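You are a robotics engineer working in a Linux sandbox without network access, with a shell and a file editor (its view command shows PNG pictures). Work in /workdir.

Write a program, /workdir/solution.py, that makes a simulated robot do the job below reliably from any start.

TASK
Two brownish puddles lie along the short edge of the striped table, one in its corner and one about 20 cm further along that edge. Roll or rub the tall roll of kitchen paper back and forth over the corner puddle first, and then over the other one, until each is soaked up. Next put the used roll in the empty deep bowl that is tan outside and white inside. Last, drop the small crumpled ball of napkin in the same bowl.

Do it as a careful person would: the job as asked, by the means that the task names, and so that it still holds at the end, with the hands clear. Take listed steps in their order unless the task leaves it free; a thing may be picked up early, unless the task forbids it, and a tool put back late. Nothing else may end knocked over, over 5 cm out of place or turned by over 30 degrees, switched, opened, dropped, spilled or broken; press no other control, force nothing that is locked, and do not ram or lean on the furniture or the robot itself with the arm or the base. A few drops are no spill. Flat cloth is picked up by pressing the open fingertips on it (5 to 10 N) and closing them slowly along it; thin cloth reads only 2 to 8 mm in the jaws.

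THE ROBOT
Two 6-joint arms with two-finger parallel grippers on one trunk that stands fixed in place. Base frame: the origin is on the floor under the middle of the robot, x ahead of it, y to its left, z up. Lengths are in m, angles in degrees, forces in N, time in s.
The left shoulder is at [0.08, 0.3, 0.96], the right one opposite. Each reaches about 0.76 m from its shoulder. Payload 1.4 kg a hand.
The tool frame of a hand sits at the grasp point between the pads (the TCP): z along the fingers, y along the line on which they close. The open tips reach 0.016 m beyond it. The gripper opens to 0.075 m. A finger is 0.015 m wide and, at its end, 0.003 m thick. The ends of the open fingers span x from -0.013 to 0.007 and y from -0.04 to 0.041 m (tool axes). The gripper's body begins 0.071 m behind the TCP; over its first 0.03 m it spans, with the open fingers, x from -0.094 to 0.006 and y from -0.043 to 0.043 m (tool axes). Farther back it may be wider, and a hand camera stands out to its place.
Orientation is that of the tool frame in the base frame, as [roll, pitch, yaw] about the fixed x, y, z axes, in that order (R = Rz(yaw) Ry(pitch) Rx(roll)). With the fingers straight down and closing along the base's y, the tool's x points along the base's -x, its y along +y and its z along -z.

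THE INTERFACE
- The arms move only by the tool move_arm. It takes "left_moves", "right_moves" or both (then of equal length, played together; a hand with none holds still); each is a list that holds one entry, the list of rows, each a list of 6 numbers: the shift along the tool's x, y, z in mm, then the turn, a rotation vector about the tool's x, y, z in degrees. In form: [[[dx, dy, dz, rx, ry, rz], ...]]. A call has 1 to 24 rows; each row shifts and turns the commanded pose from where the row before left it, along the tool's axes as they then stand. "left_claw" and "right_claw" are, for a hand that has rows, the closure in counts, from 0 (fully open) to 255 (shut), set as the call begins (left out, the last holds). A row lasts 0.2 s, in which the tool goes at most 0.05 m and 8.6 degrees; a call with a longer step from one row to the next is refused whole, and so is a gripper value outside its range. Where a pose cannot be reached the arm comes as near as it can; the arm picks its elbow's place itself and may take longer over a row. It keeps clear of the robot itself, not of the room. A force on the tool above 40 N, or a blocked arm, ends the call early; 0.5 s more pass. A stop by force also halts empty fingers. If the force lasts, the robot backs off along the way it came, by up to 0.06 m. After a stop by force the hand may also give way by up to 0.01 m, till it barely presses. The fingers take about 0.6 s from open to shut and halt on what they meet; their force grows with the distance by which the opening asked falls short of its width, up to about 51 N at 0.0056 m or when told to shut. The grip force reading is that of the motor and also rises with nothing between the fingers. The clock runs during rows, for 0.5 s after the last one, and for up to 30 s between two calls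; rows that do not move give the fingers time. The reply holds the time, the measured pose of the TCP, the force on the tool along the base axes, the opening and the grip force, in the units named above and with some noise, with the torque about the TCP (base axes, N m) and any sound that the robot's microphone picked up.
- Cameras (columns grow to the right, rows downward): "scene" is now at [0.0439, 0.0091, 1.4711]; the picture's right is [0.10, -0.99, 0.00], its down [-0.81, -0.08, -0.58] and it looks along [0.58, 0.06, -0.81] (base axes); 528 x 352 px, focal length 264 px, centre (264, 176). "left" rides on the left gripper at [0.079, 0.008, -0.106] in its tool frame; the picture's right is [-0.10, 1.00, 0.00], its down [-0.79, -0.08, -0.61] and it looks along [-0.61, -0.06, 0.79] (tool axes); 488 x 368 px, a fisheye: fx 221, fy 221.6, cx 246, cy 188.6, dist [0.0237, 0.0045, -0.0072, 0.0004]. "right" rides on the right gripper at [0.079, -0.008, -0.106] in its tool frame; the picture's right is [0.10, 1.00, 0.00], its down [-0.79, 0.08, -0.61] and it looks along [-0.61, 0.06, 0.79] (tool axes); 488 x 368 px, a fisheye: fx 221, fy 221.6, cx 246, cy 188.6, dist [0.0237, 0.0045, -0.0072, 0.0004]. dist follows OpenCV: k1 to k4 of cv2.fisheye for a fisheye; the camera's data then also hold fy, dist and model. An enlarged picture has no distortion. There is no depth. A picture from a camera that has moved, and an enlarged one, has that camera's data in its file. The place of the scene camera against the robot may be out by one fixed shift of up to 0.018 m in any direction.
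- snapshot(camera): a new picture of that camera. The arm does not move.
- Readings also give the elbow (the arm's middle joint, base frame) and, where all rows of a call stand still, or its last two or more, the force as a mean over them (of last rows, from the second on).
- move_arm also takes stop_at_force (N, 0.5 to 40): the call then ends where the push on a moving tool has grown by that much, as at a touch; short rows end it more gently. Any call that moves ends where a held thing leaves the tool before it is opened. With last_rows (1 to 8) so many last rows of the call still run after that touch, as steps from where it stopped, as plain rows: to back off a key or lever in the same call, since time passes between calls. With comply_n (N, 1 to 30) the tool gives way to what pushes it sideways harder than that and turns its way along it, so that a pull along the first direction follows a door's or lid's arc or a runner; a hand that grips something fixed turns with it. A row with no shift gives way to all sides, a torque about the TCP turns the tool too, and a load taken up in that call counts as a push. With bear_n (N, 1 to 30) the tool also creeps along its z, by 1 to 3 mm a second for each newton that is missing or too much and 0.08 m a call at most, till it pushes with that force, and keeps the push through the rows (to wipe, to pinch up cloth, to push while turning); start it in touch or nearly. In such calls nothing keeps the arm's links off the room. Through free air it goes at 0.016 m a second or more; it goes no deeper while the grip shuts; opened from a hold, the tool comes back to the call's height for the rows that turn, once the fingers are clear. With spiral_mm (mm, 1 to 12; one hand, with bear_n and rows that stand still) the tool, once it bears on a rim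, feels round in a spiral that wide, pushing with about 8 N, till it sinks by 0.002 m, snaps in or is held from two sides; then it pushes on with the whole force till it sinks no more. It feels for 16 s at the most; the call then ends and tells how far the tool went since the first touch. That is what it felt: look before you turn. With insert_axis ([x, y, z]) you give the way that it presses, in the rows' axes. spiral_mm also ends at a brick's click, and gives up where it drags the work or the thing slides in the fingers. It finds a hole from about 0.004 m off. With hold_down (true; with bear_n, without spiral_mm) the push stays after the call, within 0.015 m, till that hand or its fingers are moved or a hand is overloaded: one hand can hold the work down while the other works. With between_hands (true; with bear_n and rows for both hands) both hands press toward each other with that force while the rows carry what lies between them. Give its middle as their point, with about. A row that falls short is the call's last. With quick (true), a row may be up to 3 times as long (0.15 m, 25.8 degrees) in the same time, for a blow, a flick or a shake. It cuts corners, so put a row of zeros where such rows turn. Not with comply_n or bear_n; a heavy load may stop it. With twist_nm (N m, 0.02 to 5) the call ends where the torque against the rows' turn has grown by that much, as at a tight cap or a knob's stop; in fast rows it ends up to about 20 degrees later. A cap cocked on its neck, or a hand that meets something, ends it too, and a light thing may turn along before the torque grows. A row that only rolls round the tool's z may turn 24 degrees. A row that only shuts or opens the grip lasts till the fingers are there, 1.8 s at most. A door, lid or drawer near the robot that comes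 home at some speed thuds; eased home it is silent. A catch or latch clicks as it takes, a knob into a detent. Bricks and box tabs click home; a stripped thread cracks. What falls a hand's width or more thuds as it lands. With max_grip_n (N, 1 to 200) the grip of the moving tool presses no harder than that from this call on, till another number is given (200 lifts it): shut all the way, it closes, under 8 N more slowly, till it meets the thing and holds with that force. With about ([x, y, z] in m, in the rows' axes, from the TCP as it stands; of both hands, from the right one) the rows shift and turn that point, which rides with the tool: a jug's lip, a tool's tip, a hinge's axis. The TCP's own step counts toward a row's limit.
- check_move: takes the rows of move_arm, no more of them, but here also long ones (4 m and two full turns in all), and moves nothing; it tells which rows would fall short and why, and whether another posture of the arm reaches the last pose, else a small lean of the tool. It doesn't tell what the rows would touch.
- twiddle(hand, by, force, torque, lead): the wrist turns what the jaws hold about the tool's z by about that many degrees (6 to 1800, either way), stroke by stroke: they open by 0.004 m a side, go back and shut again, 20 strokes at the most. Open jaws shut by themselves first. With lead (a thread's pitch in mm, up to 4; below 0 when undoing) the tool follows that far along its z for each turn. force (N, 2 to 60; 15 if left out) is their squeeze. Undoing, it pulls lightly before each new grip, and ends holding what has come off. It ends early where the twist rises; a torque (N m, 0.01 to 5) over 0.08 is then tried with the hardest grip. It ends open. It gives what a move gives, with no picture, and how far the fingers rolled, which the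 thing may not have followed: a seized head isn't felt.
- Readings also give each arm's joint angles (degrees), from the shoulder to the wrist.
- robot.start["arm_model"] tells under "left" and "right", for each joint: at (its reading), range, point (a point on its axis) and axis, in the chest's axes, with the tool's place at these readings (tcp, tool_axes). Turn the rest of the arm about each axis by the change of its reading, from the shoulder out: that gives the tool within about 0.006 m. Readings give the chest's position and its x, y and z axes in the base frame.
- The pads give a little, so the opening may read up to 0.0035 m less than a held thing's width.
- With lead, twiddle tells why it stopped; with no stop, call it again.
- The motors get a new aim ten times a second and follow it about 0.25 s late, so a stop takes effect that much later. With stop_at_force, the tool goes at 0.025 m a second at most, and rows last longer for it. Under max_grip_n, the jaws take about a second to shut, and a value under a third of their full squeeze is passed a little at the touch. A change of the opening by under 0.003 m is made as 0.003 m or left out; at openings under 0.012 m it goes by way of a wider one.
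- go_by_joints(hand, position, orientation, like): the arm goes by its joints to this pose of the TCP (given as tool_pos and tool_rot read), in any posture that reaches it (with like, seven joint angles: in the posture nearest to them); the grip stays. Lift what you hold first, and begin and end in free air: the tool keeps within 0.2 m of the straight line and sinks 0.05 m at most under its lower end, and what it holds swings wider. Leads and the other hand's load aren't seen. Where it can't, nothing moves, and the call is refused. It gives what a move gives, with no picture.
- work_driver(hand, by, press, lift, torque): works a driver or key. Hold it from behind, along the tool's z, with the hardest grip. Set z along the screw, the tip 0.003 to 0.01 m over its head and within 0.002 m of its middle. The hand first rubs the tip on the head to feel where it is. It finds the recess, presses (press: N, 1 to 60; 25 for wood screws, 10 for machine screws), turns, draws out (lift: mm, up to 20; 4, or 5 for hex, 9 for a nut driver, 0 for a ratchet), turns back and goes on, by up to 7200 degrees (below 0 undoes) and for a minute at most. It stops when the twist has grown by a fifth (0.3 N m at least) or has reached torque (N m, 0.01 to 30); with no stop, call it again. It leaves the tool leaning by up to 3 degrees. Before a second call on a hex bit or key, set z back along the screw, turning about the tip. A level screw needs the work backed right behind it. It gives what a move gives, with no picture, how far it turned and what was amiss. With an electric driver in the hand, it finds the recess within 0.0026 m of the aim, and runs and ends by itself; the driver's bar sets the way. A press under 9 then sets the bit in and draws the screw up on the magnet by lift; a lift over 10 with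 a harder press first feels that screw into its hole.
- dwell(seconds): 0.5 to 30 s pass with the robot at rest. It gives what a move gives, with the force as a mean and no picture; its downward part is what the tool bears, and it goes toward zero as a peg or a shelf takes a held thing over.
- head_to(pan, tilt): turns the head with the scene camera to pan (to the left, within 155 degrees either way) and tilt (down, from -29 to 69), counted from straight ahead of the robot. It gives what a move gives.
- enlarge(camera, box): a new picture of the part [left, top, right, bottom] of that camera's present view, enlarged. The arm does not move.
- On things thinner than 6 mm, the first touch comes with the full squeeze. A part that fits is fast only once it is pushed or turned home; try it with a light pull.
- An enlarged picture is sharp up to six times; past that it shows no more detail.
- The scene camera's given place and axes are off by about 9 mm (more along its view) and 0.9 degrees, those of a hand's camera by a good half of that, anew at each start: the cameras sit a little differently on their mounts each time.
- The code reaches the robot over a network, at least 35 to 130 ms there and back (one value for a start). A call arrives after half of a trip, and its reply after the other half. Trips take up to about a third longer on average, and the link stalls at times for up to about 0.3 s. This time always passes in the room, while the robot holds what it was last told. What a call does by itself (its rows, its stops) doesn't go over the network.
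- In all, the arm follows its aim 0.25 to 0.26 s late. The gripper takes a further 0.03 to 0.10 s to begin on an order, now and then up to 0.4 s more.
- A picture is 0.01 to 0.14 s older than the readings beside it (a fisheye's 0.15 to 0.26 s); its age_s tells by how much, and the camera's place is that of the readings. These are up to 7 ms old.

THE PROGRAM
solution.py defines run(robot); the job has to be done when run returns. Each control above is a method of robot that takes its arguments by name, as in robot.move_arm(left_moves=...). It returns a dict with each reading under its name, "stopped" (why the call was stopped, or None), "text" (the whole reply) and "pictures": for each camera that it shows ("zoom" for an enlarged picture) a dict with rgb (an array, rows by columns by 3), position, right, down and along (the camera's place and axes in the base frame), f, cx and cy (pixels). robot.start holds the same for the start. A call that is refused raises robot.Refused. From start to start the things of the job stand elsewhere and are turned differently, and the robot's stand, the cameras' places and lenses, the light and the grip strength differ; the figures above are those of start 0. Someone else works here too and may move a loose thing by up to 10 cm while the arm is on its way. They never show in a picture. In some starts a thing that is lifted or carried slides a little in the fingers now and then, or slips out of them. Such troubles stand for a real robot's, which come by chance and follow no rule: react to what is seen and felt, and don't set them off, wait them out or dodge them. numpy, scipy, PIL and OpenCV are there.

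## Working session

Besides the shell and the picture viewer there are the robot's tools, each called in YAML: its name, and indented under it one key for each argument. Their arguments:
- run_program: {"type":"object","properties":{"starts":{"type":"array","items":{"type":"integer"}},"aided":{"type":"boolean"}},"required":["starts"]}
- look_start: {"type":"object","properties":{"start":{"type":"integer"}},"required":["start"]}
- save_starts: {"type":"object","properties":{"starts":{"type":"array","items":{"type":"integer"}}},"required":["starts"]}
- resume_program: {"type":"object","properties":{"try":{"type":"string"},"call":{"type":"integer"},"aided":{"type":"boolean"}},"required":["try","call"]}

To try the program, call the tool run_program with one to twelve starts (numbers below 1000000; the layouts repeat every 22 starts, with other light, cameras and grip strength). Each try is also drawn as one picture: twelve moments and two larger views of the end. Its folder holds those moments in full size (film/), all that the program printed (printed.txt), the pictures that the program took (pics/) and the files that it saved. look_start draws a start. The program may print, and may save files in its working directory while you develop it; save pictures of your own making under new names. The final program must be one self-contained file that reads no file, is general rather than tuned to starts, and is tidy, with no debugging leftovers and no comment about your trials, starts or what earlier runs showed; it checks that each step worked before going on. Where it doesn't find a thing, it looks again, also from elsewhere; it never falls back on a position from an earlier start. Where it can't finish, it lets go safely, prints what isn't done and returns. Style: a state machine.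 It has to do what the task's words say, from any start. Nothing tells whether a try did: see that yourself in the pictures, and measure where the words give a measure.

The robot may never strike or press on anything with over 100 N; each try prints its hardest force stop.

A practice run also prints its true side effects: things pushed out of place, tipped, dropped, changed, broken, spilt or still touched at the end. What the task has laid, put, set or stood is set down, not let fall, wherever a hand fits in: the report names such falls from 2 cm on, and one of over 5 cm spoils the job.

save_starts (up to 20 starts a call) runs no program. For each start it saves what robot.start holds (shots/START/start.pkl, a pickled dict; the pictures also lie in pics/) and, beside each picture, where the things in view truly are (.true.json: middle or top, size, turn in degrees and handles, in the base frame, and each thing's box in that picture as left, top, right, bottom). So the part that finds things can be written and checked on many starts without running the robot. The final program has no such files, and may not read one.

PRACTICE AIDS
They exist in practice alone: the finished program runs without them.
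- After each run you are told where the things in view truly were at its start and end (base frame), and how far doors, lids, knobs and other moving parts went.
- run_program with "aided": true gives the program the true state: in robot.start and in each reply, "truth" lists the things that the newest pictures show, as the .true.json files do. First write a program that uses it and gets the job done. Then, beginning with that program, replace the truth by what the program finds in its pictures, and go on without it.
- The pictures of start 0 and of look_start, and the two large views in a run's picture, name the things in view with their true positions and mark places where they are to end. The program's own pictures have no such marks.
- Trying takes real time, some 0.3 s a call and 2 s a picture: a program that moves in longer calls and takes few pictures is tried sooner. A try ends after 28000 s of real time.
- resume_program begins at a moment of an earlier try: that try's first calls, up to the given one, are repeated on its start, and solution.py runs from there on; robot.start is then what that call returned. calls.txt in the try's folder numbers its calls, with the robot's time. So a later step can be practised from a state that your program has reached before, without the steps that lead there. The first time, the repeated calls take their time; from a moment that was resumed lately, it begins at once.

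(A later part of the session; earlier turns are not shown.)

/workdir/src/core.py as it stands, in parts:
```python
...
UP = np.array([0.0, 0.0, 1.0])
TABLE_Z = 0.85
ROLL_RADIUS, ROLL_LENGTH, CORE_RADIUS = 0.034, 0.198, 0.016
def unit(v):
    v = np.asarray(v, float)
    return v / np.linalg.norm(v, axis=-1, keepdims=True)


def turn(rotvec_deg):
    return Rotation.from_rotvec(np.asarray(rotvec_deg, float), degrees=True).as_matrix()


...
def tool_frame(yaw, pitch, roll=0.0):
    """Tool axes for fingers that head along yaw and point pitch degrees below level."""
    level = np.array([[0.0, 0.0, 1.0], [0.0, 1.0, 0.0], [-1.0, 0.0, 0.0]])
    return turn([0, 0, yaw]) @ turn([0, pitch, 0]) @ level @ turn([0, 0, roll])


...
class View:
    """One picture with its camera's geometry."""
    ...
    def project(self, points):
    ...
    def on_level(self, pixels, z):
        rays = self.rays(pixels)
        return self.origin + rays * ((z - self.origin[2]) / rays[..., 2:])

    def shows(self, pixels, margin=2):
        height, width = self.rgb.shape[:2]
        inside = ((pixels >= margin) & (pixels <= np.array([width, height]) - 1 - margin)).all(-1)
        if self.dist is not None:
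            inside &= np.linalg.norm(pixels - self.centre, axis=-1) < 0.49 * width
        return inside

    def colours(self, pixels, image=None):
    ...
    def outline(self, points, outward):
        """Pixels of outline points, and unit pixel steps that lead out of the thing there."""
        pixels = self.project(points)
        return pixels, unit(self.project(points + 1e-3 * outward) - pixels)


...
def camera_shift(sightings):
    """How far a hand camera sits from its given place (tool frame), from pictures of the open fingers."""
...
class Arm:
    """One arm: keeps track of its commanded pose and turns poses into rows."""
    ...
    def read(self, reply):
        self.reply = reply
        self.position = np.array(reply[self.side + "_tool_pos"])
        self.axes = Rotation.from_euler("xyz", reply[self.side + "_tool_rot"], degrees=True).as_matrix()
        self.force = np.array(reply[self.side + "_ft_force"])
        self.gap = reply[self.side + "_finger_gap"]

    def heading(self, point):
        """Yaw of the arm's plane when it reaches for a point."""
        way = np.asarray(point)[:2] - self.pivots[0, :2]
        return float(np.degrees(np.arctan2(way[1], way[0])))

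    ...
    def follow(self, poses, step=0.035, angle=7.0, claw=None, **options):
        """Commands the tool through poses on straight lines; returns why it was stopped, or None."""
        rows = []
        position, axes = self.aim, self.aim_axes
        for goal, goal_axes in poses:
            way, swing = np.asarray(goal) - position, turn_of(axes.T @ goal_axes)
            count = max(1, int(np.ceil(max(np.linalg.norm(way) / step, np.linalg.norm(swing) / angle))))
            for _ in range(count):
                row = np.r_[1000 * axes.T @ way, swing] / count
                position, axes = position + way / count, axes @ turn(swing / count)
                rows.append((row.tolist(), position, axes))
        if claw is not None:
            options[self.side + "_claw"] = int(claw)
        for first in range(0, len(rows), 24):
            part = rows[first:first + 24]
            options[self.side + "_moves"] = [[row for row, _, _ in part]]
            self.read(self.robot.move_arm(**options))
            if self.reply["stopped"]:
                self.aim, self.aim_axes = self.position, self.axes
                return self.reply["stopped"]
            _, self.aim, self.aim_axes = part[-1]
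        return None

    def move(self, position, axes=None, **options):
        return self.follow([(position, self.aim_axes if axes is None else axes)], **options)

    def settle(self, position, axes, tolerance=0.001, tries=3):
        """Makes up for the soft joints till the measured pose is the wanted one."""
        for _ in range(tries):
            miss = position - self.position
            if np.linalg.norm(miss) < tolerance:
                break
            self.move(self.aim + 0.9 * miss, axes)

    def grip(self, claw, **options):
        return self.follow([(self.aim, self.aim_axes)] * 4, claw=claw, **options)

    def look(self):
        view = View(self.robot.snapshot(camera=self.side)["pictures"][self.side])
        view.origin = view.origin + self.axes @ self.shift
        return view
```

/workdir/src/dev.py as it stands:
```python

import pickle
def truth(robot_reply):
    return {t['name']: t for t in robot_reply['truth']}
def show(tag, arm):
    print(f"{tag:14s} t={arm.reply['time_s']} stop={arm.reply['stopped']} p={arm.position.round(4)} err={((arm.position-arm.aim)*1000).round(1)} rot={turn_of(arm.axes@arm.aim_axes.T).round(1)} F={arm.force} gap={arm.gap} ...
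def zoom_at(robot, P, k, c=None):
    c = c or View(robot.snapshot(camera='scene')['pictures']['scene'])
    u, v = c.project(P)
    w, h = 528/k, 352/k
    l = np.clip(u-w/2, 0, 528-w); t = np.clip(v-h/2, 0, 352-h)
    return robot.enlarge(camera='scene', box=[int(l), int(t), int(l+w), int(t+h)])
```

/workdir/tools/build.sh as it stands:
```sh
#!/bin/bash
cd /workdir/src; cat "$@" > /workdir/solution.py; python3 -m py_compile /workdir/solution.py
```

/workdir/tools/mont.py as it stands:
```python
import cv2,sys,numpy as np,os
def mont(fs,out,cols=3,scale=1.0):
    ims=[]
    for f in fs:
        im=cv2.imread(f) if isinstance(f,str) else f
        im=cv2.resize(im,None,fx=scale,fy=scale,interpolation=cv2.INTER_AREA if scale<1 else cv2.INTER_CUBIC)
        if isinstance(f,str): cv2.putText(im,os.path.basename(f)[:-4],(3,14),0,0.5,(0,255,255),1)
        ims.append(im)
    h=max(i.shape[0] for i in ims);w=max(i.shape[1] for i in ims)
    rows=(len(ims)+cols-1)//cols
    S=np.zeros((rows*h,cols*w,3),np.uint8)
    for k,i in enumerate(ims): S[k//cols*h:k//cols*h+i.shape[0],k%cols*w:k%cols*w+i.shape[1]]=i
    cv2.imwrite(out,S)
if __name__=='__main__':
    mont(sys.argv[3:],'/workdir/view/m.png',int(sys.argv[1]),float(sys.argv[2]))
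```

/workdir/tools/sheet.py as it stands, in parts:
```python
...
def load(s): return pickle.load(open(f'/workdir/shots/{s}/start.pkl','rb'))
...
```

View /workdir/view/m1.png

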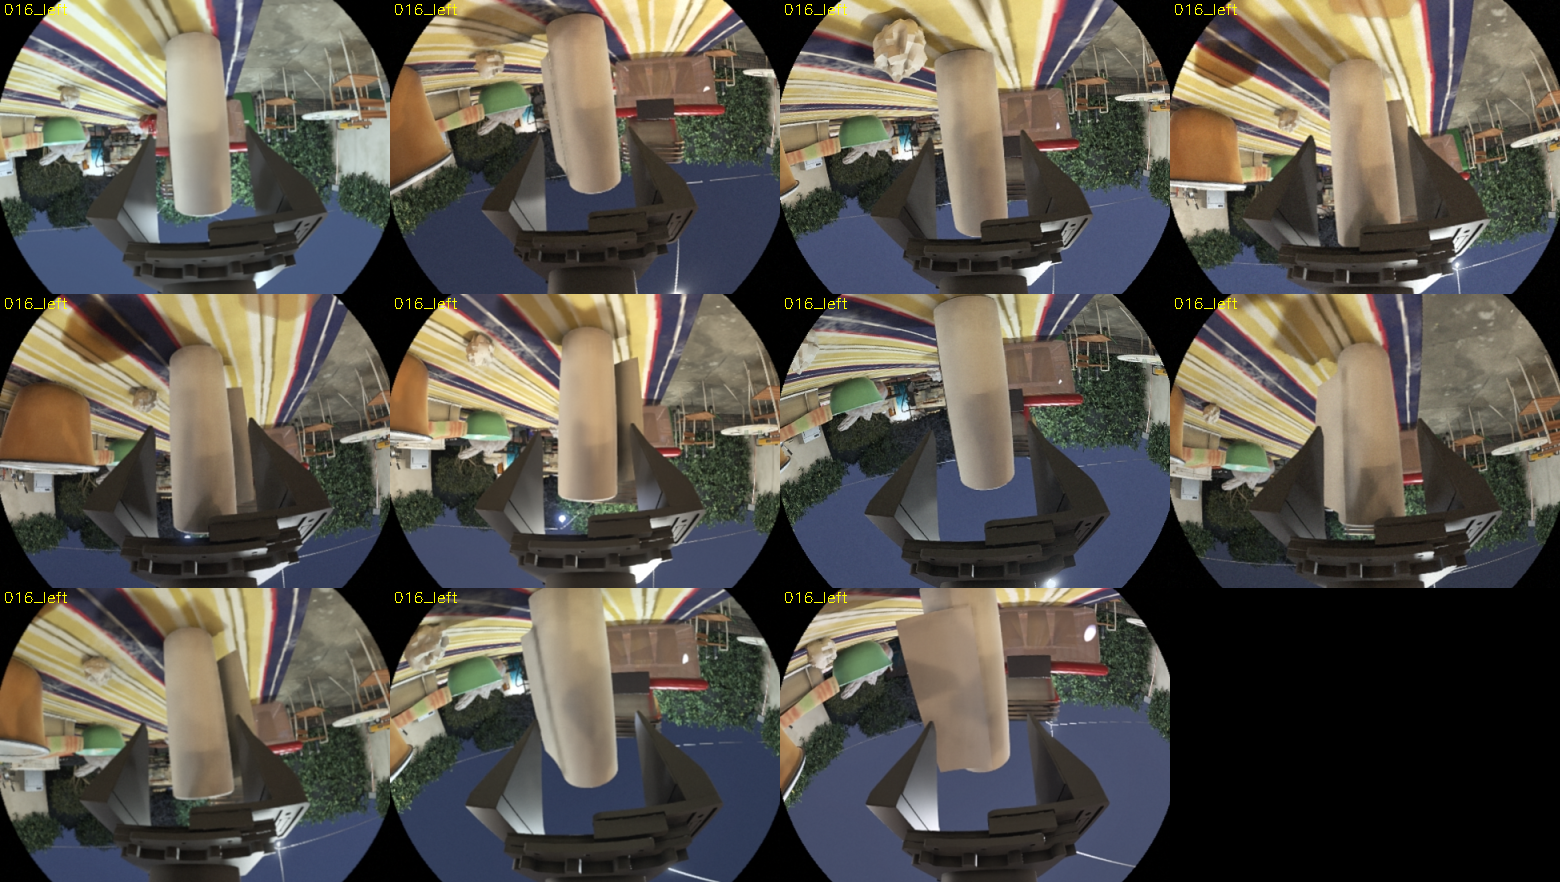

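View /workdir/view/m.png

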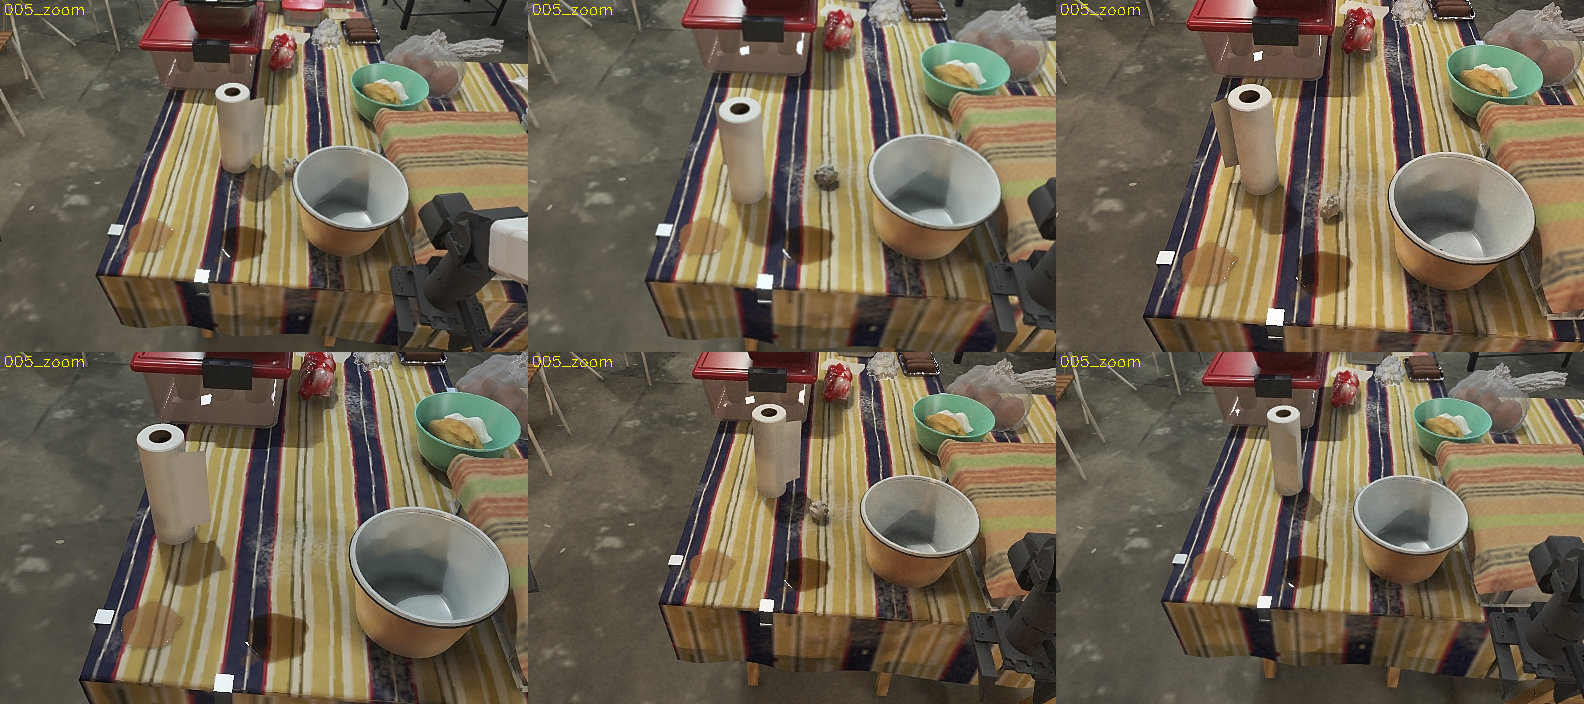

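```bash
cd /workdir/src; cat > rollfit.py <<'E'


def across(axes):
    """Two unit vectors square to each of the given ones."""
    first = unit(np.cross(axes, [0.13, 0.99, 0.05]))
    return first, np.cross(axes, first)


def saturate(value, knee):
    return value / (value + knee)


def contrast(a, b):
    return np.linalg.norm(a - b, axis=-1) / (np.maximum(a, b).mean(-1) + 25)


def roll_outline(origin, centres, axes):
    """The edges of rolls as seen from origin: points, outward directions and weights."""
    centres, axes = centres[:, None], axes[:, None]
    to_camera = origin - centres
    height = (to_camera * axes).sum(-1, keepdims=True)
    front = to_camera - height * axes
    distance = np.maximum(np.linalg.norm(front, axis=-1, keepdims=True), 1.05 * ROLL_RADIUS)
    front = unit(front)
    side = np.cross(axes, front)
    graze = np.arccos(ROLL_RADIUS / distance)
    along = np.array([-0.96, -0.9, -0.84, -0.7, -0.5, -0.3, -0.1, 0.1, 0.3, 0.5, 0.7, 0.84, 0.9, 0.96])
    points, outward, weights = [], [], []
    for sign in (-1, 1):
        normal = front * np.cos(graze) + sign * side * np.sin(graze)
        points.append(centres + ROLL_RADIUS * normal + axes * along[:, None] * ROLL_LENGTH / 2)
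        outward.append(np.broadcast_to(normal, points[-1].shape))
        weights.append(np.where(np.abs(along) > 0.8, 1.5, 1.0))
    for sign in (-1, 1):
        face_shown = sign * height > ROLL_LENGTH / 2
        steps = np.linspace(-0.92, 0.92, 12)[:, None]
        angle = np.where(face_shown, np.pi + steps * (np.pi - graze), steps * graze)
        normal = front * np.cos(angle) + side * np.sin(angle)
        rim = centres + ROLL_RADIUS * normal + sign * axes * ROLL_LENGTH / 2
        square = unit(np.cross(np.cross(axes, normal), rim - origin))
        points.append(rim)
        outward.append(square * np.sign((square * (normal + sign * axes)).sum(-1, keepdims=True)))
        weights.append(np.ones(12))
    return np.concatenate(points, 1), np.concatenate(outward, 1), np.concatenate(weights)


def paper_map(view):
    """From 0 to 1: how much each pixel looks like plain paper."""
    rgb = view.smooth + 8
    top, low = rgb.max(2), rgb.min(2)
    warm = np.clip((rgb[..., 0] / rgb[..., 2] - 0.85) / 0.1, 0, 1)
    return (np.clip((top - 55) / 25, 0, 1) * np.clip((0.55 - (top - low) / top) / 0.12, 0, 1) * warm).astype(np.float32)


def roll_scores(view, paper, centres, axes, reach):
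    points, outward, weights = roll_outline(view.origin, centres, axes)
    pixels, out = view.outline(points, outward)
    outside, inside, deeper = (view.colours(pixels + k * out) for k in (reach, -reach, -2 * reach - 1.5))
    is_paper = view.colours(pixels - reach * out, paper)
    edge = saturate(contrast(inside, outside), 0.25) - saturate(contrast(inside, deeper), 0.25)
    return ((edge * is_paper + 0.15 * (is_paper - 1)) * view.shows(pixels)) @ weights / weights.sum()


def search(score, size, rounds=9, count=1500, seed=0):
    """Cross-entropy search over parameters that are standard normal beforehand."""
    random = np.random.default_rng(seed)
    samples = random.normal(size=(6 * count, size))
    for step in range(rounds):
        values = score(samples, step / (rounds - 1))
        order = np.argsort(-values)[:40]
        elite, best = samples[order], values[order[0]]
        spread = np.linalg.cholesky(np.cov(elite.T) + 1e-6 * np.eye(size))
        samples = np.repeat(elite, count // 40, 0)
        samples = np.vstack([elite, samples + 0.6 * random.normal(size=samples.shape) @ spread.T])
    return elite[:8].mean(0), best


def fit_roll(view, centre, axis, pivot, spread, tilt):
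    """The roll near a guess (spread in m, tilt in degrees about pivot): middle, axis and how well it fits."""
    paper = paper_map(view)
    first, second = across(axis)
    lever = (centre - pivot) @ axis

    def poses(x):
        axes = unit(axis + np.radians(tilt) * (x[:, 3:4] * first + x[:, 4:5] * second))
        return centre + spread * x[:, :3] + lever * (axes - axis), axes

    def score(x, progress):
        return roll_scores(view, paper, *poses(x), reach=4.0 - 2.8 * progress) - 0.004 * (x * x).sum(1)

    best, value = search(score, 5)
    centres, axes = poses(best[None])
    return centres[0], axes[0], value
E
cat > /workdir/tools/t3.py <<'E'
import sys,time,pickle;sys.path.insert(0,'/workdir/tools')
from mont import mont
exec(open('/workdir/src/core.py').read()+open('/workdir/src/rollfit.py').read())
ims=[]
for s in range(11):
    D=pickle.load(open(f'/workdir/runs/006_start{s}/data.pkl','rb'));st=D['start']
    class R: start=st
    a=Arm(R,'left')
    sg=[(View(st['pictures']['left']),a.position,a.axes)]+[(View(p),q,A) for p,q,A,_ in D['hand']]
    t=time.time();sh=camera_shift(sg);print(s,'shift',(sh*1000).round(1),[(camera_shift([x])*1000).round(1) for x in sg],round(time.time()-t,1))
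    c0=np.array(D['truth']['kitchen roll']['centre'])
    for v,q,A in sg[1:]:
        v.origin=v.origin+A@sh
        t=time.time();c,ax,val=fit_roll(v,c0,UP,q,0.012,4)
        g=c+ax*((q[2]-c[2])/ax[2])
        print('    d',((g-c0)*1000).round(1)[:2],'dz',round(1000*(c-c0)[2],1),'tilt',np.degrees(ax[:2]).round(1),round(val,2),round(time.time()-t,1))
    im=v.rgb[:,:,::-1].astype(np.uint8).copy()
    for u in v.project(roll_outline(v.origin,c[None],ax[None])[0][0]): cv2.circle(im,(int(u[0]*16),int(u[1]*16)),16,(0,255,0),-1,cv2.LINE_AA,4)
    ims.append(im[:330,120:380])
mont(ims,'/workdir/view/m.png',6,1)
E
python3 /workdir/tools/t3.py
```

```text
0 shift [-3.  -2.9  2.9] [array([-2.9, -2.8,  3.7]), array([-3.2, -3. ,  2.6]), array([-3.5, -3.1,  3.2])] 1.2
    d [11.2 -2.6] dz -28.1 tilt [ 1.7 -1.1] 0.31 0.7
    d [11.4 -2.2] dz -21.9 tilt [ 3.7 -1.1] 0.32 0.7
1 shift [-0.8  2.7 -1.7] [array([ 3.3,  1. , -5.9]), array([-11.8,   6.3,  15.9]), array([-8.8,  5.9, 10.2])] 1.2
    d [19.3  0.5] dz -24.8 tilt [2.5 1.7] 0.3 0.7
    d [19.7  0.5] dz -19.3 tilt [5.  1.6] 0.24 0.5
2 shift [1.  0.5 2.7] [array([ 2.7, -0.1, -2.4]), array([-9. ,  4.6, 17.4]), array([ 12.9,  -3.8, -15.9])] 0.9
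    d [-1.4 -5.9] dz 31.2 tilt [-2.1  1.9] 0.27 0.6
    d [ 1.5 -6.8] dz 29.4 tilt [-4.   2.1] 0.31 0.6
3 shift [-4.7  3.9  5.7] [array([-4.3,  4. ,  5.7]), array([-5. ,  3.9,  6.1]), array([-5.1,  3.9,  6.3])] 1.0
    d [ 8.1 -6.3] dz -9.6 tilt [-6.7  4.4] 0.23 0.9
    d [ 1.4 -1.5] dz -2.5 tilt [-3.4  2.7] 0.19 0.5
4 shift [-6.5 -4.2  5.2] [array([-6.9, -4.6,  5.8]), array([-6.5, -3.7,  5.5]), array([-6.4, -4.1,  5. ])] 1.1
    d [ 3.  -5.1] dz -11.6 tilt [-3.1  0.3] 0.26 0.6
    d [ 0.7 -1.6] dz -8.4 tilt [-2.2 -0.5] 0.24 0.6
5 shift [ 1.1  2.4 -0. ] [array([0.8, 2.4, 0.9]), array([ 4.2,  2.6, -9.8]), array([ 3.8,  2. , -7.7])] 1.1
    d [ 8.3 -9.5] dz -17.8 tilt [ 2.5 -5.1] 0.29 0.5
    d [ 4.  -2.6] dz -16.3 tilt [-1.3 -3.6] 0.36 0.6
6 shift [-3.9 -3.1  6. ] [array([-4. , -3.2,  5.4]), array([-1.5, -4. ,  3. ]), array([-3.7, -3.3,  5.5])] 1.1
    d [12.8 -1.1] dz -15.9 tilt [0.1 1.8] 0.29 0.6
    d [11.8 -1. ] dz -13.8 tilt [2.1 1.8] 0.41 0.7
7 shift [-5.7 -2.4  5.5] [array([-5.3, -2.3,  6.6]), array([-6.1, -2.6,  5.8]), array([-6. , -2.4,  4.8])] 1.2
    d [16.5 -3.1] dz 13.0 tilt [ 5.1 -0.4] 0.13 0.5
    d [14.9 -2.2] dz 6.2 tilt [1.4 0.3] 0.19 0.5
8 shift [-0.8  5.4  0.2] [array([-0.7,  5.4,  0.3]), array([-0.9,  5.6,  0.1]), array([-1. ,  5.1,  1. ])] 1.2
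    d [4. 0.] dz -14.6 tilt [1.3 1.9] 0.32 0.7
    d [4.1 2.6] dz -13.1 tilt [0.5 1.9] 0.33 0.7
9 shift [-7.8 -1.2  5.7] [array([-8. , -0.9,  7.3]), array([-10.5,  -0.4,  11. ]), array([-7.5, -1.4,  5. ])] 1.2
    d [ 1.  -5.4] dz 12.3 tilt [-0.2  1.9] 0.23 0.7
    d [ 2.4 -4.1] dz 11.7 tilt [0.3 2.5] 0.08 0.7
10 shift [-4.6 -3.6  4.3] [array([-4.6, -4. ,  3.9]), array([-5.4, -3.2,  7.7]), array([-5.5, -3.4,  7.3])] 1.2
    d [ 7.8 -2. ] dz -2.3 tilt [1.9 2.3] 0.28 0.6
    d [ 7.4 -3. ] dz -1.4 tilt [1.8 3.1] 0.11 0.7
```

View /workdir/view/m.png

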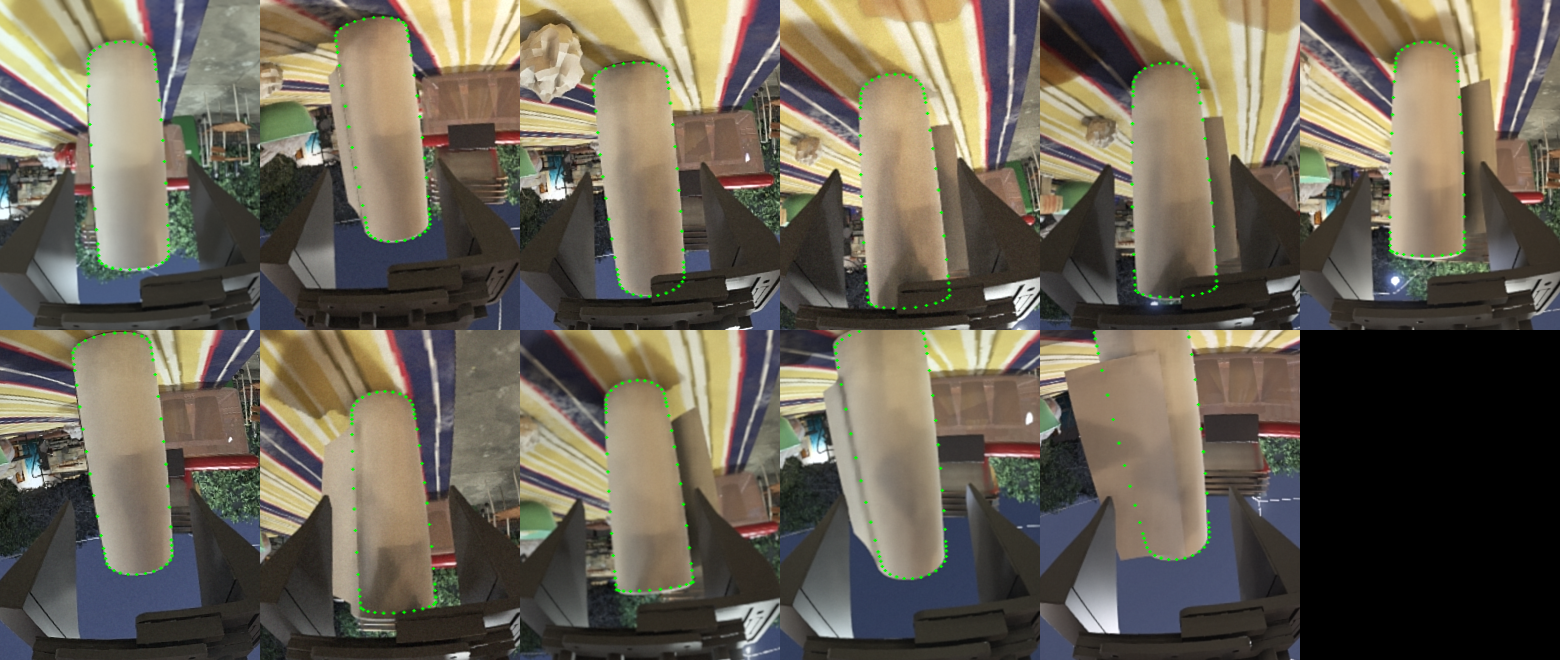

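```bash
cd /workdir/src; python3 - <<'E'
exec(open('/workdir/src/core.py').read())
import json
j=json.load(open('/workdir/runs/004_start0/pics/004_zoom.json'));j['rgb']=np.zeros((352,528,3))
v=View(j)
print(v.on_level(np.array([[132,223],[387,250],[135,175],[120,268],[192,215],[385,202],[380,298],[325,255],[450,230],[270,335],[35,205],[0,335]]),0.85).round(3))
E
python3 - <<'E'
s=open('/workdir/src/core.py').read()
s=s.replace('''            if self.reply["stopped"]:
                self.aim, self.aim_axes = self.position, self.axes
                return self.reply["stopped"]
''','''            if self.reply["stopped"] or "short" in self.reply["text"]:
                print([l for l in self.reply["text"].split("\\n") if "short" in l], self.reply["stopped"])
                self.aim, self.aim_axes = self.position, self.axes
                return self.reply["stopped"] or "out of reach"
''')
open('/workdir/src/core.py','w').write(s)
E
cat > exp2.py <<'E'
def tr(arm, name='kitchen roll'):
    t = truth(arm.robot.snapshot(camera='scene')).get(name); print('     true', t and {k: v for k, v in t.items() if k not in ('name', 'size')})
def grasp(robot, arm, roll, pitch, height):
    yaw = arm.heading(roll); u = turn([0, 0, yaw])[:, 0]; R = tool_frame(yaw, pitch)
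    g = np.r_[roll[:2], TABLE_Z+height]; c, ax = roll, UP
    sg = [(View(robot.start['pictures']['left']), np.array(robot.start['left_tool_pos']), Rotation.from_euler('xyz', robot.start['left_tool_rot'], degrees=True).as_matrix())]
    arm.shift = camera_shift(sg)
    for d in (0.12, 0.06, 0.05):
        arm.move(g-u*d, R); arm.settle(g-u*d, R); arm.move(arm.aim); show('near', arm)
        c, ax, val = fit_roll(arm.look(), c, ax, arm.position, 0.012, 4)
        g = c+ax*(height-ROLL_LENGTH/2); print(g.round(4), ax.round(3), val)
        y = unit(R[:, 1]-ax*(ax@R[:, 1])); z = unit(R[:, 2]-y*(y@R[:, 2])); R = np.column_stack([np.cross(y, z), y, z])
    arm.settle(g-u*0.045, R); show('lined', arm)
    arm.move(arm.aim+u*0.055, step=0.008); show('in', arm)
    arm.grip(255); show('shut', arm); tr(arm)
    return arm.axes.T@(c-arm.position), arm.axes.T@ax
def run(robot):
    T = truth(robot.start); arm = Arm(robot, 'left')
    roll = np.array(T['kitchen roll']['centre'])
    arm.move([0.36, 0.3, 1.05], tool_frame(0, 55)); show('up', arm)
    robot.head_to(pan=8, tilt=48)
    cam = View(robot.snapshot(camera='scene')['pictures']['scene'])
    c, ax = grasp(robot, arm, roll, 3, 0.15); print(c, ax)
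    arm.move(arm.aim+[0, 0, 0.05]); show('lift', arm); tr(arm); arm.look()
    arm.move([0.48, 0.26, 1.06], tool_frame(-5, 20)); show('back', arm); tr(arm)
    pitch = 90+np.degrees(np.arcsin(-ax[2])); print('pitch', pitch)
    R = tool_frame(0, pitch)
    arm.move([0.47, 0.25, 0.94], R); show('over', arm); tr(arm)
    for z in np.arange(0.91, 0.855, -0.005):
        arm.move([0.47, 0.25, z]); show('down', arm)
        if arm.position[2]-z > 0.010: break
    tr(arm)
    z = arm.aim[2]
    for k in range(3):
        arm.follow([([0.47, y, z], R) for y in (0.30, 0.18, 0.25)], step=0.015); show('rub', arm); tr(arm)
        arm.move([0.47, 0.25, z+0.04]); arm.move([0.44, 0.38, z+0.06])
        zoom_at(robot, np.array([0.47, 0.2, 0.85]), 4, cam)
        arm.move([0.47, 0.25, z+0.04]); arm.move([0.47, 0.25, z], step=0.01)
    arm.move([0.47, 0.25, z+0.05])
    R = tool_frame(-30, 10)
    arm.move([0.47, 0.2, 1.06], R); arm.move([0.47, 0.055, 1.05], R); show('over', arm); tr(arm)
    for z in np.arange(1.02, 0.95, -0.005):
        arm.move([0.47, 0.055, z]); show('down', arm)
        if arm.position[2]-z > 0.008: break
    for k in range(3):
        arm.follow([([0.47, y, z], R) for y in (0.10, 0.01, 0.055)], step=0.015); show('rub', arm); tr(arm)
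        arm.move([0.47, 0.055, z+0.04]); arm.move([0.44, 0.25, z+0.06])
        zoom_at(robot, np.array([0.47, 0.1, 0.85]), 4, cam)
        arm.move([0.47, 0.055, z+0.04]); arm.move([0.47, 0.055, z], step=0.01)
E
/workdir/tools/build.sh core.py rollfit.py dev.py exp2.py
```

```text
[[0.481 0.255 0.85 ]
 [0.474 0.067 0.85 ]
 [0.525 0.264 0.85 ]
 [0.442 0.253 0.85 ]
 [0.492 0.213 0.85 ]
 [0.517 0.073 0.85 ]
 [0.434 0.067 0.85 ]
 [0.466 0.11  0.85 ]
 [0.496 0.023 0.85 ]
 [0.399 0.138 0.85 ]
 [0.491 0.331 0.85 ]
 [0.383 0.319 0.85 ]]
```

run_program:
  starts: [0]
  aided: true

```text
start 0: the program ran to its end; ended at 103 s after 95 calls; force stops 0; side effects: kitchen roll is still touched; picture: runs/007_start0/film.png
truly, at the start (base frame, m): kitchen roll middle [0.679, 0.254, 0.949], turned 12.0 degrees; enamel bowl middle [0.54, -0.13, 0.915], turned -90.0 degrees; crumpled napkin middle [0.723, 0.008, 0.87], turned -10.0 degrees; dough crate middle [0.625, -0.395, 0.896], turned -86.0 degrees; dough crate lid middle [0.625, -0.395, 0.945], turned -86.0 degrees; striped cloth middle [0.628, -0.39, 0.946], its own corners [[0.397, -0.237, 0.933], [0.433, -0.57, 0.925], [0.843, -0.539, 0.928], [0.814, -0.223, 0.908]], 92% lying open
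truly, at the end (base frame, m): kitchen roll middle [0.433, 0.065, 0.954], turned -10.0 degrees; enamel bowl middle [0.54, -0.13, 0.915], turned -90.0 degrees; crumpled napkin middle [0.723, 0.008, 0.87], turned -10.0 degrees; dough crate middle [0.625, -0.395, 0.896], turned -86.0 degrees; dough crate lid middle [0.625, -0.395, 0.945], turned -86.0 degrees; striped cloth middle [0.628, -0.39, 0.946], its own corners [[0.397, -0.237, 0.933], [0.433, -0.57, 0.925], [0.843, -0.539, 0.928], [0.814, -0.223, 0.908]], 92% lying open
truly, parts that move: red storage box latch turns from 0 (shut) to 80 (open) degrees: -0 at the start, -0 to -0 on the way, -0 at the end; red storage box lid turns from 0 (shut) to 110 (open) degrees: -0 at the start, -0 to -0 on the way, -0 at the end
9 -0.2] F=[-5.   3.9 -3.2] gap=0.0505 gf=48.9 
     true {'centre': [0.425, 0.072, 1.019], 'yaw': -10.0, 'tilt': 19, 'foot_top_z': [0.911, 1.126]}
down           t=66.6 stop=None p=[0.4686 0.0574 1.0181] err=[-1.4  2.4 -1.9] rot=[ 0.6  0.9 -0.2] F=[-0.2  0.4  2.6] gap=0.0505 gf=48.7 
down           t=67.3 stop=None p=[0.4688 0.0578 1.0121] err=[-1.2  2.8 -2.9] rot=[ 0.7  1.1 -0.2] F=[-0.5 -0.3  1.4] gap=0.0505 gf=48.4 
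down           t=68.2 stop=None p=[0.469  0.0574 1.0074] err=[-1.   2.4 -2.6] rot=[ 0.7  1.  -0.1] F=[-0.6  1.4  2.8] gap=0.0505 gf=48.9 
down           t=68.9 stop=None p=[0.4684 0.0575 1.003 ] err=[-1.6  2.5 -2. ] rot=[ 0.7  1.  -0.1] F=[-0.9  0.8  1.4] gap=0.0505 gf=49.1 
down           t=69.7 stop=None p=[0.4686 0.0575 0.9975] err=[-1.4  2.5 -2.5] rot=[ 0.7  1.  -0.1] F=[0.3 0.4 1.4] gap=0.0505 gf=49.1 
down           t=70.4 stop=None p=[0.4683 0.0577 0.992 ] err=[-1.7  2.7 -3. ] rot=[ 0.7  1.1 -0.1] F=[ 0.6 -0.1  1.7] gap=0.0505 gf=49.0 
down           t=71.1 stop=None p=[0.4684 0.0574 0.9861] err=[-1.6  2.4 -3.9] rot=[ 0.7  1.1 -0.2] F=[0.4 0.  1.6] gap=0.0505 gf=48.7 
down           t=71.9 stop=None p=[0.4691 0.0569 0.9823] err=[-0.9  1.9 -2.7] rot=[ 0.6  0.9 -0.1] F=[-0.7  0.4  2.6] gap=0.0505 gf=48.4 
down           t=72.6 stop=None p=[0.4691 0.0569 0.9764] err=[-0.9  1.9 -3.6] rot=[ 0.8  1.1 -0.1] F=[ 3.4 -0.8  0.8] gap=0.0505 gf=48.9 
down           t=73.4 stop=None p=[0.4691 0.0568 0.9748] err=[-0.9  1.8 -0.2] rot=[ 0.5  0.6 -0.1] F=[-1.2  1.3  2.8] gap=0.0505 gf=48.6 
down           t=74.1 stop=None p=[0.47   0.0566 0.9748] err=[0.  1.6 4.8] rot=[ 0.  -0.1 -0.1] F=[-0.2  0.1  2.3] gap=0.0505 gf=48.9 
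down           t=74.9 stop=None p=[0.472  0.055  0.9752] err=[ 2.   0.  10.2] rot=[-0.6 -1.2 -0.1] F=[0.3 0.2 2.6] gap=0.0505 gf=48.6 
rub            t=78.2 stop=None p=[0.474  0.0496 0.9754] err=[ 4.  -5.4 10.4] rot=[-1.3 -1.5 -0.4] F=[ 3.2 -3.1 -0.2] gap=0.0505 gf=48.4 
     true {'centre': [0.435, 0.06, 0.954], 'yaw': -11.0, 'tilt': 15, 'foot_top_z': [0.848, 1.06]}
rub            t=87.6 stop=None p=[0.4737 0.0497 0.9753] err=[ 3.7 -5.3 10.3] rot=[-1.4 -1.8 -0.4] F=[ 3.8 -4.8  0.3] gap=0.0505 gf=48.4 
     true {'centre': [0.435, 0.06, 0.954], 'yaw': -11.0, 'tilt': 15, 'foot_top_z': [0.848, 1.06]}
rub            t=97.0 stop=None p=[0.4731 0.0483 0.975 ] err=[ 3.1 -6.7 10. ] rot=[-1.5 -1.8 -0.4] F=[ 3.6 -3.1  0.5] gap=0.0505 gf=48.6 
     true {'centre': [0.435, 0.058, 0.954], 'yaw': -11.0, 'tilt': 15, 'foot_top_z': [0.848, 1.06]}
```

```bash
cd /workdir; head -38 runs/007_start0/printed.txt | cut -c1-170; python3 tools/mont.py 3 0.9 runs/007_start0/pics/*zoom.png $(ls runs/007_start0/pics/*left.png | tail -2) runs/007_start0/film/04*
```

```text
up             t=1.9 stop=None p=[0.3621 0.2992 1.0465] err=[ 2.1 -0.8 -3.5] rot=[0.2 0.6 0. ] F=[ 4.2 -1.1  2.5] gap=0.075 gf=0.0 
near           t=7.0 stop=None p=[0.5595 0.2629 0.9994] err=[1.1 1.2 4.5] rot=[-0.1  0.   0.2] F=[-0.6  1.   2.4] gap=0.075 gf=0.1 
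[0.6972 0.2532 0.966 ] [ 0.037 -0.013  0.999] 0.20094793410311543
near           t=11.9 stop=None p=[0.6383 0.2577 0.9666] err=[-0.2  1.1  2.7] rot=[-0.2  0.2  0.2] F=[-2.6  0.8  1.5] gap=0.075 gf=0.1 
[0.698  0.2519 0.972 ] [ 0.052 -0.019  0.998] 0.17681418091411308
near           t=14.9 stop=None p=[0.6479 0.2554 0.9717] err=[-1.3  0.8  1.9] rot=[-0.2 -0.4  0.1] F=[-4.9  0.9  0.2] gap=0.075 gf=0.0 
[0.6972 0.2517 0.9711] [ 0.062 -0.022  0.998] 0.1909843786041986
lined          t=18.1 stop=None p=[0.6528 0.255  0.97  ] err=[-1.2  0.8  1.9] rot=[-0.3 -0.4  0.1] F=[-3.6  1.2  0. ] gap=0.075 gf=0.1 
in             t=20.0 stop=None p=[0.7069 0.2504 0.9743] err=[-2.   0.3  6.2] rot=[-0.3 -0.8  0.1] F=[-7.1  0.7  1.4] gap=0.075 gf=0.1 
shut           t=21.6 stop=None p=[0.7073 0.2508 0.9748] err=[-1.6  0.7  6.7] rot=[-0.  -0.7 -0. ] F=[-4.6  1.2  0.9] gap=0.0505 gf=49.3 
     true {'centre': [0.679, 0.254, 0.949], 'yaw': 15.0, 'tilt': 0, 'foot_top_z': [0.85, 1.048]}
[ 5.50825052e-02  2.33578609e-05 -1.11816280e-02] [-9.99712938e-01  5.31405406e-04  2.39532659e-02]
lift           t=22.5 stop=None p=[0.7065 0.2513 0.9942] err=[ -2.4   1.2 -23.9] rot=[ 0.2  2.7 -0. ] F=[-0.2  0.3 -5. ] gap=0.0505 gf=49.2 
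     true {'centre': [0.677, 0.255, 0.968], 'yaw': 15.0, 'tilt': 4, 'foot_top_z': [0.866, 1.069]}
back           t=24.8 stop=None p=[0.4804 0.2609 1.0569] err=[ 0.4  0.9 -3.1] rot=[ 0.2  0.8 -0.1] F=[-1.6  1.1 -2.5] gap=0.0505 gf=49.2 
     true {'centre': [0.443, 0.264, 1.035], 'yaw': 15.0, 'tilt': 19, 'foot_top_z': [0.928, 1.142]}
pitch 88.62744768679632
over           t=27.4 stop=None p=[0.4704 0.2514 0.9437] err=[0.4 1.4 3.7] rot=[ 0.3 -0.6 -0.2] F=[-10.2   1.9  -3.1] gap=0.0505 gf=49.5 
     true {'centre': [0.422, 0.252, 0.951], 'yaw': 78.0, 'tilt': 86, 'foot_top_z': [0.901, 1.002]}
down           t=28.2 stop=None p=[0.4728 0.2517 0.9147] err=[2.8 1.7 4.7] rot=[ 0.3 -1.  -0.1] F=[ 1.6 -0.8  0.9] gap=0.0505 gf=50.3 
down           t=29.0 stop=None p=[0.4719 0.2515 0.9106] err=[1.9 1.5 5.6] rot=[ 0.3 -0.8 -0.1] F=[-0.2  0.1  0.4] gap=0.0505 gf=49.4 
down           t=29.7 stop=None p=[0.4713 0.2513 0.9036] err=[1.3 1.3 3.6] rot=[ 0.3 -0.6 -0.1] F=[ 0.3 -0.2  1.5] gap=0.0505 gf=49.1 
down           t=30.5 stop=None p=[0.4718 0.2516 0.8996] err=[1.8 1.6 4.6] rot=[ 0.3 -0.8 -0.1] F=[1.4 0.5 0.8] gap=0.0505 gf=49.3 
down           t=31.2 stop=None p=[0.4717 0.2516 0.8994] err=[1.7 1.6 9.4] rot=[ 0.3 -0.8 -0.1] F=[ 2.  -0.9  4.5] gap=0.0505 gf=49.3 
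down           t=31.9 stop=None p=[0.4731 0.2518 0.8971] err=[ 3.1  1.8 12.1] rot=[ 0.3 -1.2 -0.1] F=[ 4.2 -0.4  4.6] gap=0.0505 gf=48.3 
     true {'centre': [0.426, 0.251, 0.908], 'yaw': 84.0, 'tilt': 88, 'foot_top_z': [0.861, 0.955]}
rub            t=36.1 stop=None p=[0.4689 0.2353 0.8914] err=[ -1.1 -14.7   6.4] rot=[-2.8  0.5  0.8] F=[ 6.6 -4.   4.6] gap=0.0505 gf=49.2 
     true {'centre': [0.422, 0.232, 0.906], 'yaw': 100.0, 'tilt': 92, 'foot_top_z': [0.861, 0.952]}
rub            t=45.7 stop=None p=[0.4685 0.2375 0.8893] err=[ -1.5 -12.5   4.3] rot=[-2.6  0.5  0.7] F=[ 6.2 -3.   3.5] gap=0.0505 gf=48.8 
     true {'centre': [0.423, 0.234, 0.906], 'yaw': 107.0, 'tilt': 94, 'foot_top_z': [0.857, 0.955]}
rub            t=55.1 stop=None p=[0.4673 0.2404 0.8883] err=[-2.7 -9.6  3.3] rot=[-2.   0.6  0.7] F=[ 1.9 -1.8  1.8] gap=0.0505 gf=49.0 
     true {'centre': [0.422, 0.237, 0.907], 'yaw': 110.0, 'tilt': 96, 'foot_top_z': [0.855, 0.958]}
over           t=65.8 stop=None p=[0.4651 0.0595 1.0394] err=[ -4.9   4.5 -10.6] rot=[ 1.2  1.9 -0.2] F=[-5.   3.9 -3.2] gap=0.0505 gf=48.9 
     true {'centre': [0.425, 0.072, 1.019], 'yaw': -10.0, 'tilt': 19, 'foot_top_z': [0.911, 1.126]}
down           t=66.6 stop=None p=[0.4686 0.0574 1.0181] err=[-1.4  2.4 -1.9] rot=[ 0.6  0.9 -0.2] F=[-0.2  0.4  2.6] gap=0.0505 gf=48.7 
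down           t=67.3 stop=None p=[0.4688 0.0578 1.0121] err=[-1.2  2.8 -2.9] rot=[ 0.7  1.1 -0.2] F=[-0.5 -0.3  1.4] gap=0.0505 gf=48.4 
down           t=68.2 stop=None p=[0.469  0.0574 1.0074] err=[-1.   2.4 -2.6] rot=[ 0.7  1.  -0.1] F=[-0.6  1.4  2.8] gap=0.0505 gf=48.9 
down           t=68.9 stop=None p=[0.4684 0.0575 1.003 ] err=[-1.6  2.5 -2. ] rot=[ 0.7  1.  -0.1] F=[-0.9  0.8  1.4] gap=0.0505 gf=49.1 
```

View /workdir/view/m.png

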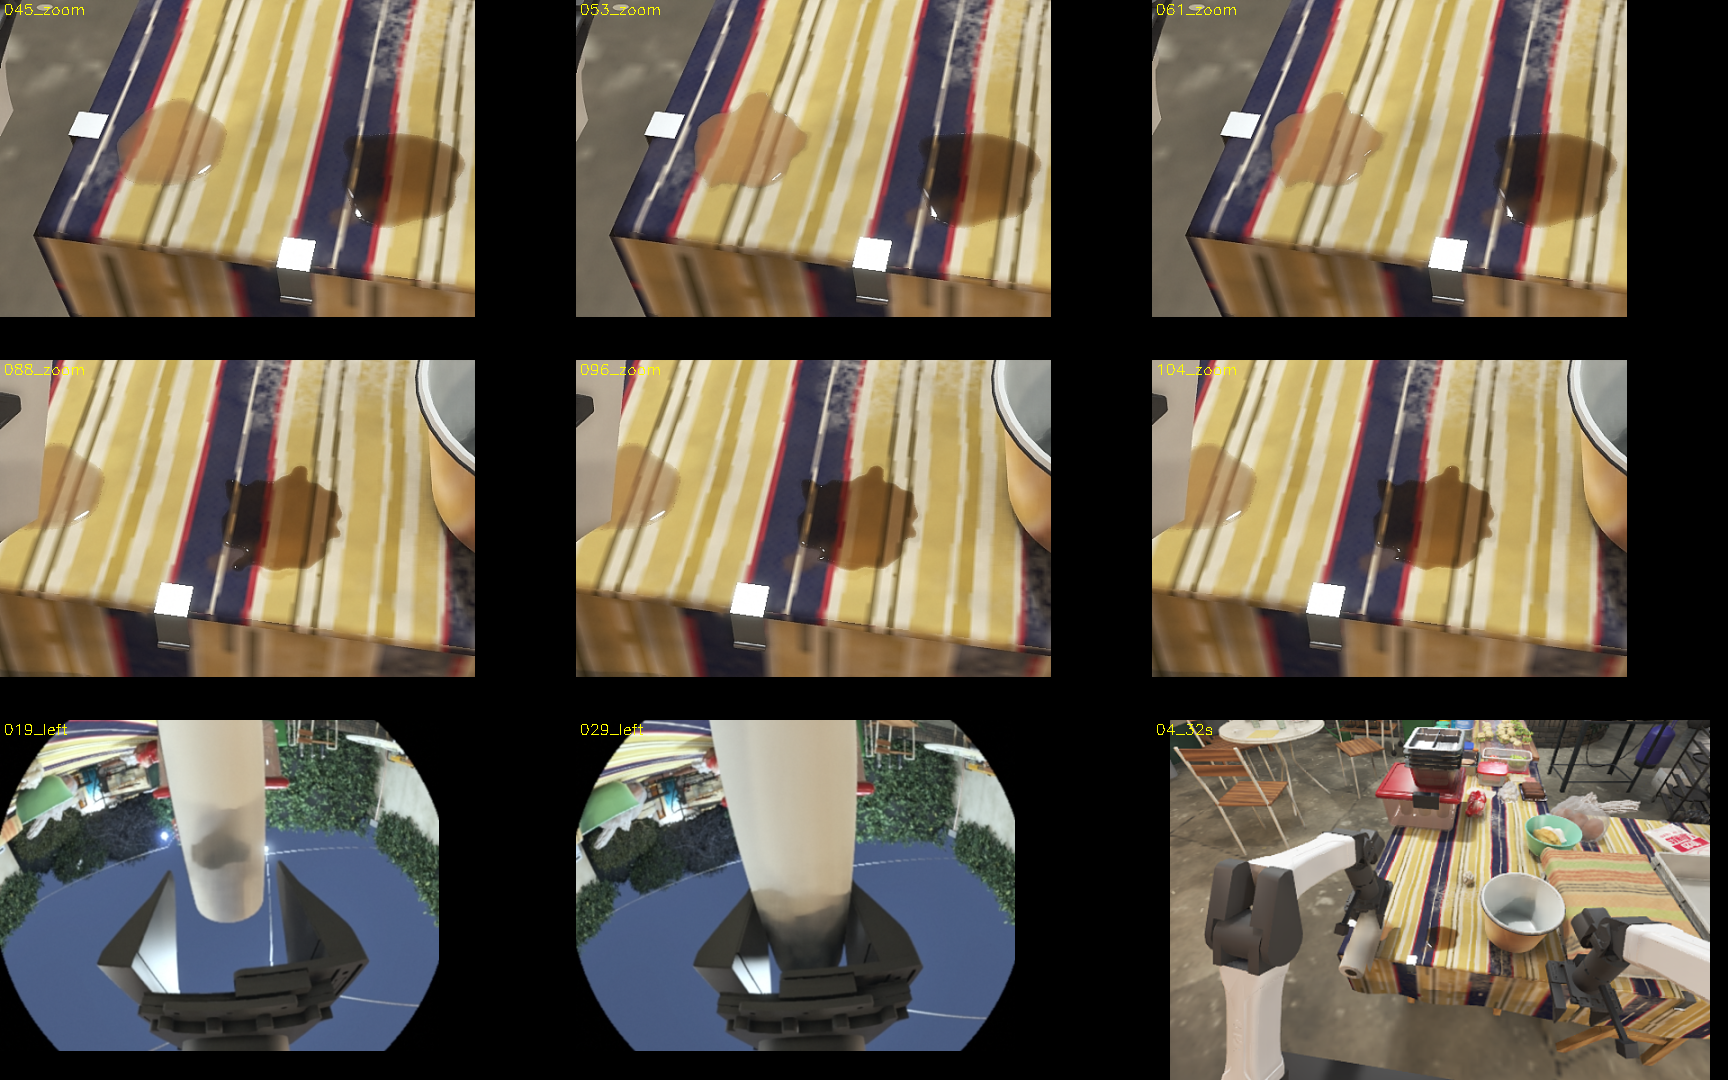

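```bash
cd /workdir/src; sed -n '24,40p' ../runs/007_start0/calls.txt | tr '\n' ';'; cat >> dev.py <<'E'
def tr(arm, name='kitchen roll'):
    t = truth(arm.robot.snapshot(camera='scene')).get(name); print('     true', t and {k: v for k, v in t.items() if k not in ('name', 'size')})
E
cat > exp3.py <<'E'
def run(robot):
    print(list(robot.start))
    arm = Arm(robot, 'left'); show('start', arm)
    cam = View(robot.snapshot(camera='scene')['pictures']['scene'])
    R = tool_frame(-70, 88)
    arm.move([0.47, 0.17, 0.95], R); arm.move([0.47, 0.17, 0.93], R); show('over', arm)
    zoom_at(robot, np.array([0.47, 0.2, 0.88]), 4, cam)
    for z in np.arange(0.91, 0.85, -0.005):
        arm.move([0.47, 0.17, z]); show('down', arm)
        if arm.position[2]-z > 0.010: break
    tr(arm); zoom_at(robot, np.array([0.47, 0.2, 0.88]), 4, cam); arm.look()
    for k in range(3):
        arm.move(arm.aim-[0, 0, 0.01]); show('down', arm); tr(arm)
    zoom_at(robot, np.array([0.47, 0.2, 0.88]), 4, cam); arm.look()
E
/workdir/tools/build.sh core.py rollfit.py dev.py exp3.py
```

```text
24 22.5 s move_arm;25 22.6 s snapshot;26 22.6 s snapshot;27 24.8 s move_arm;28 24.9 s snapshot;29 27.4 s move_arm;30 27.5 s snapshot;31 28.2 s move_arm;32 29.0 s move_arm;33 29.7 s move_arm;34 30.5 s move_arm;35 31.2 s move_arm;36 31.9 s move_arm;37 32.0 s snapshot;38 36.1 s move_arm;39 36.2 s snapshot;40 37.1 s move_arm;
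```

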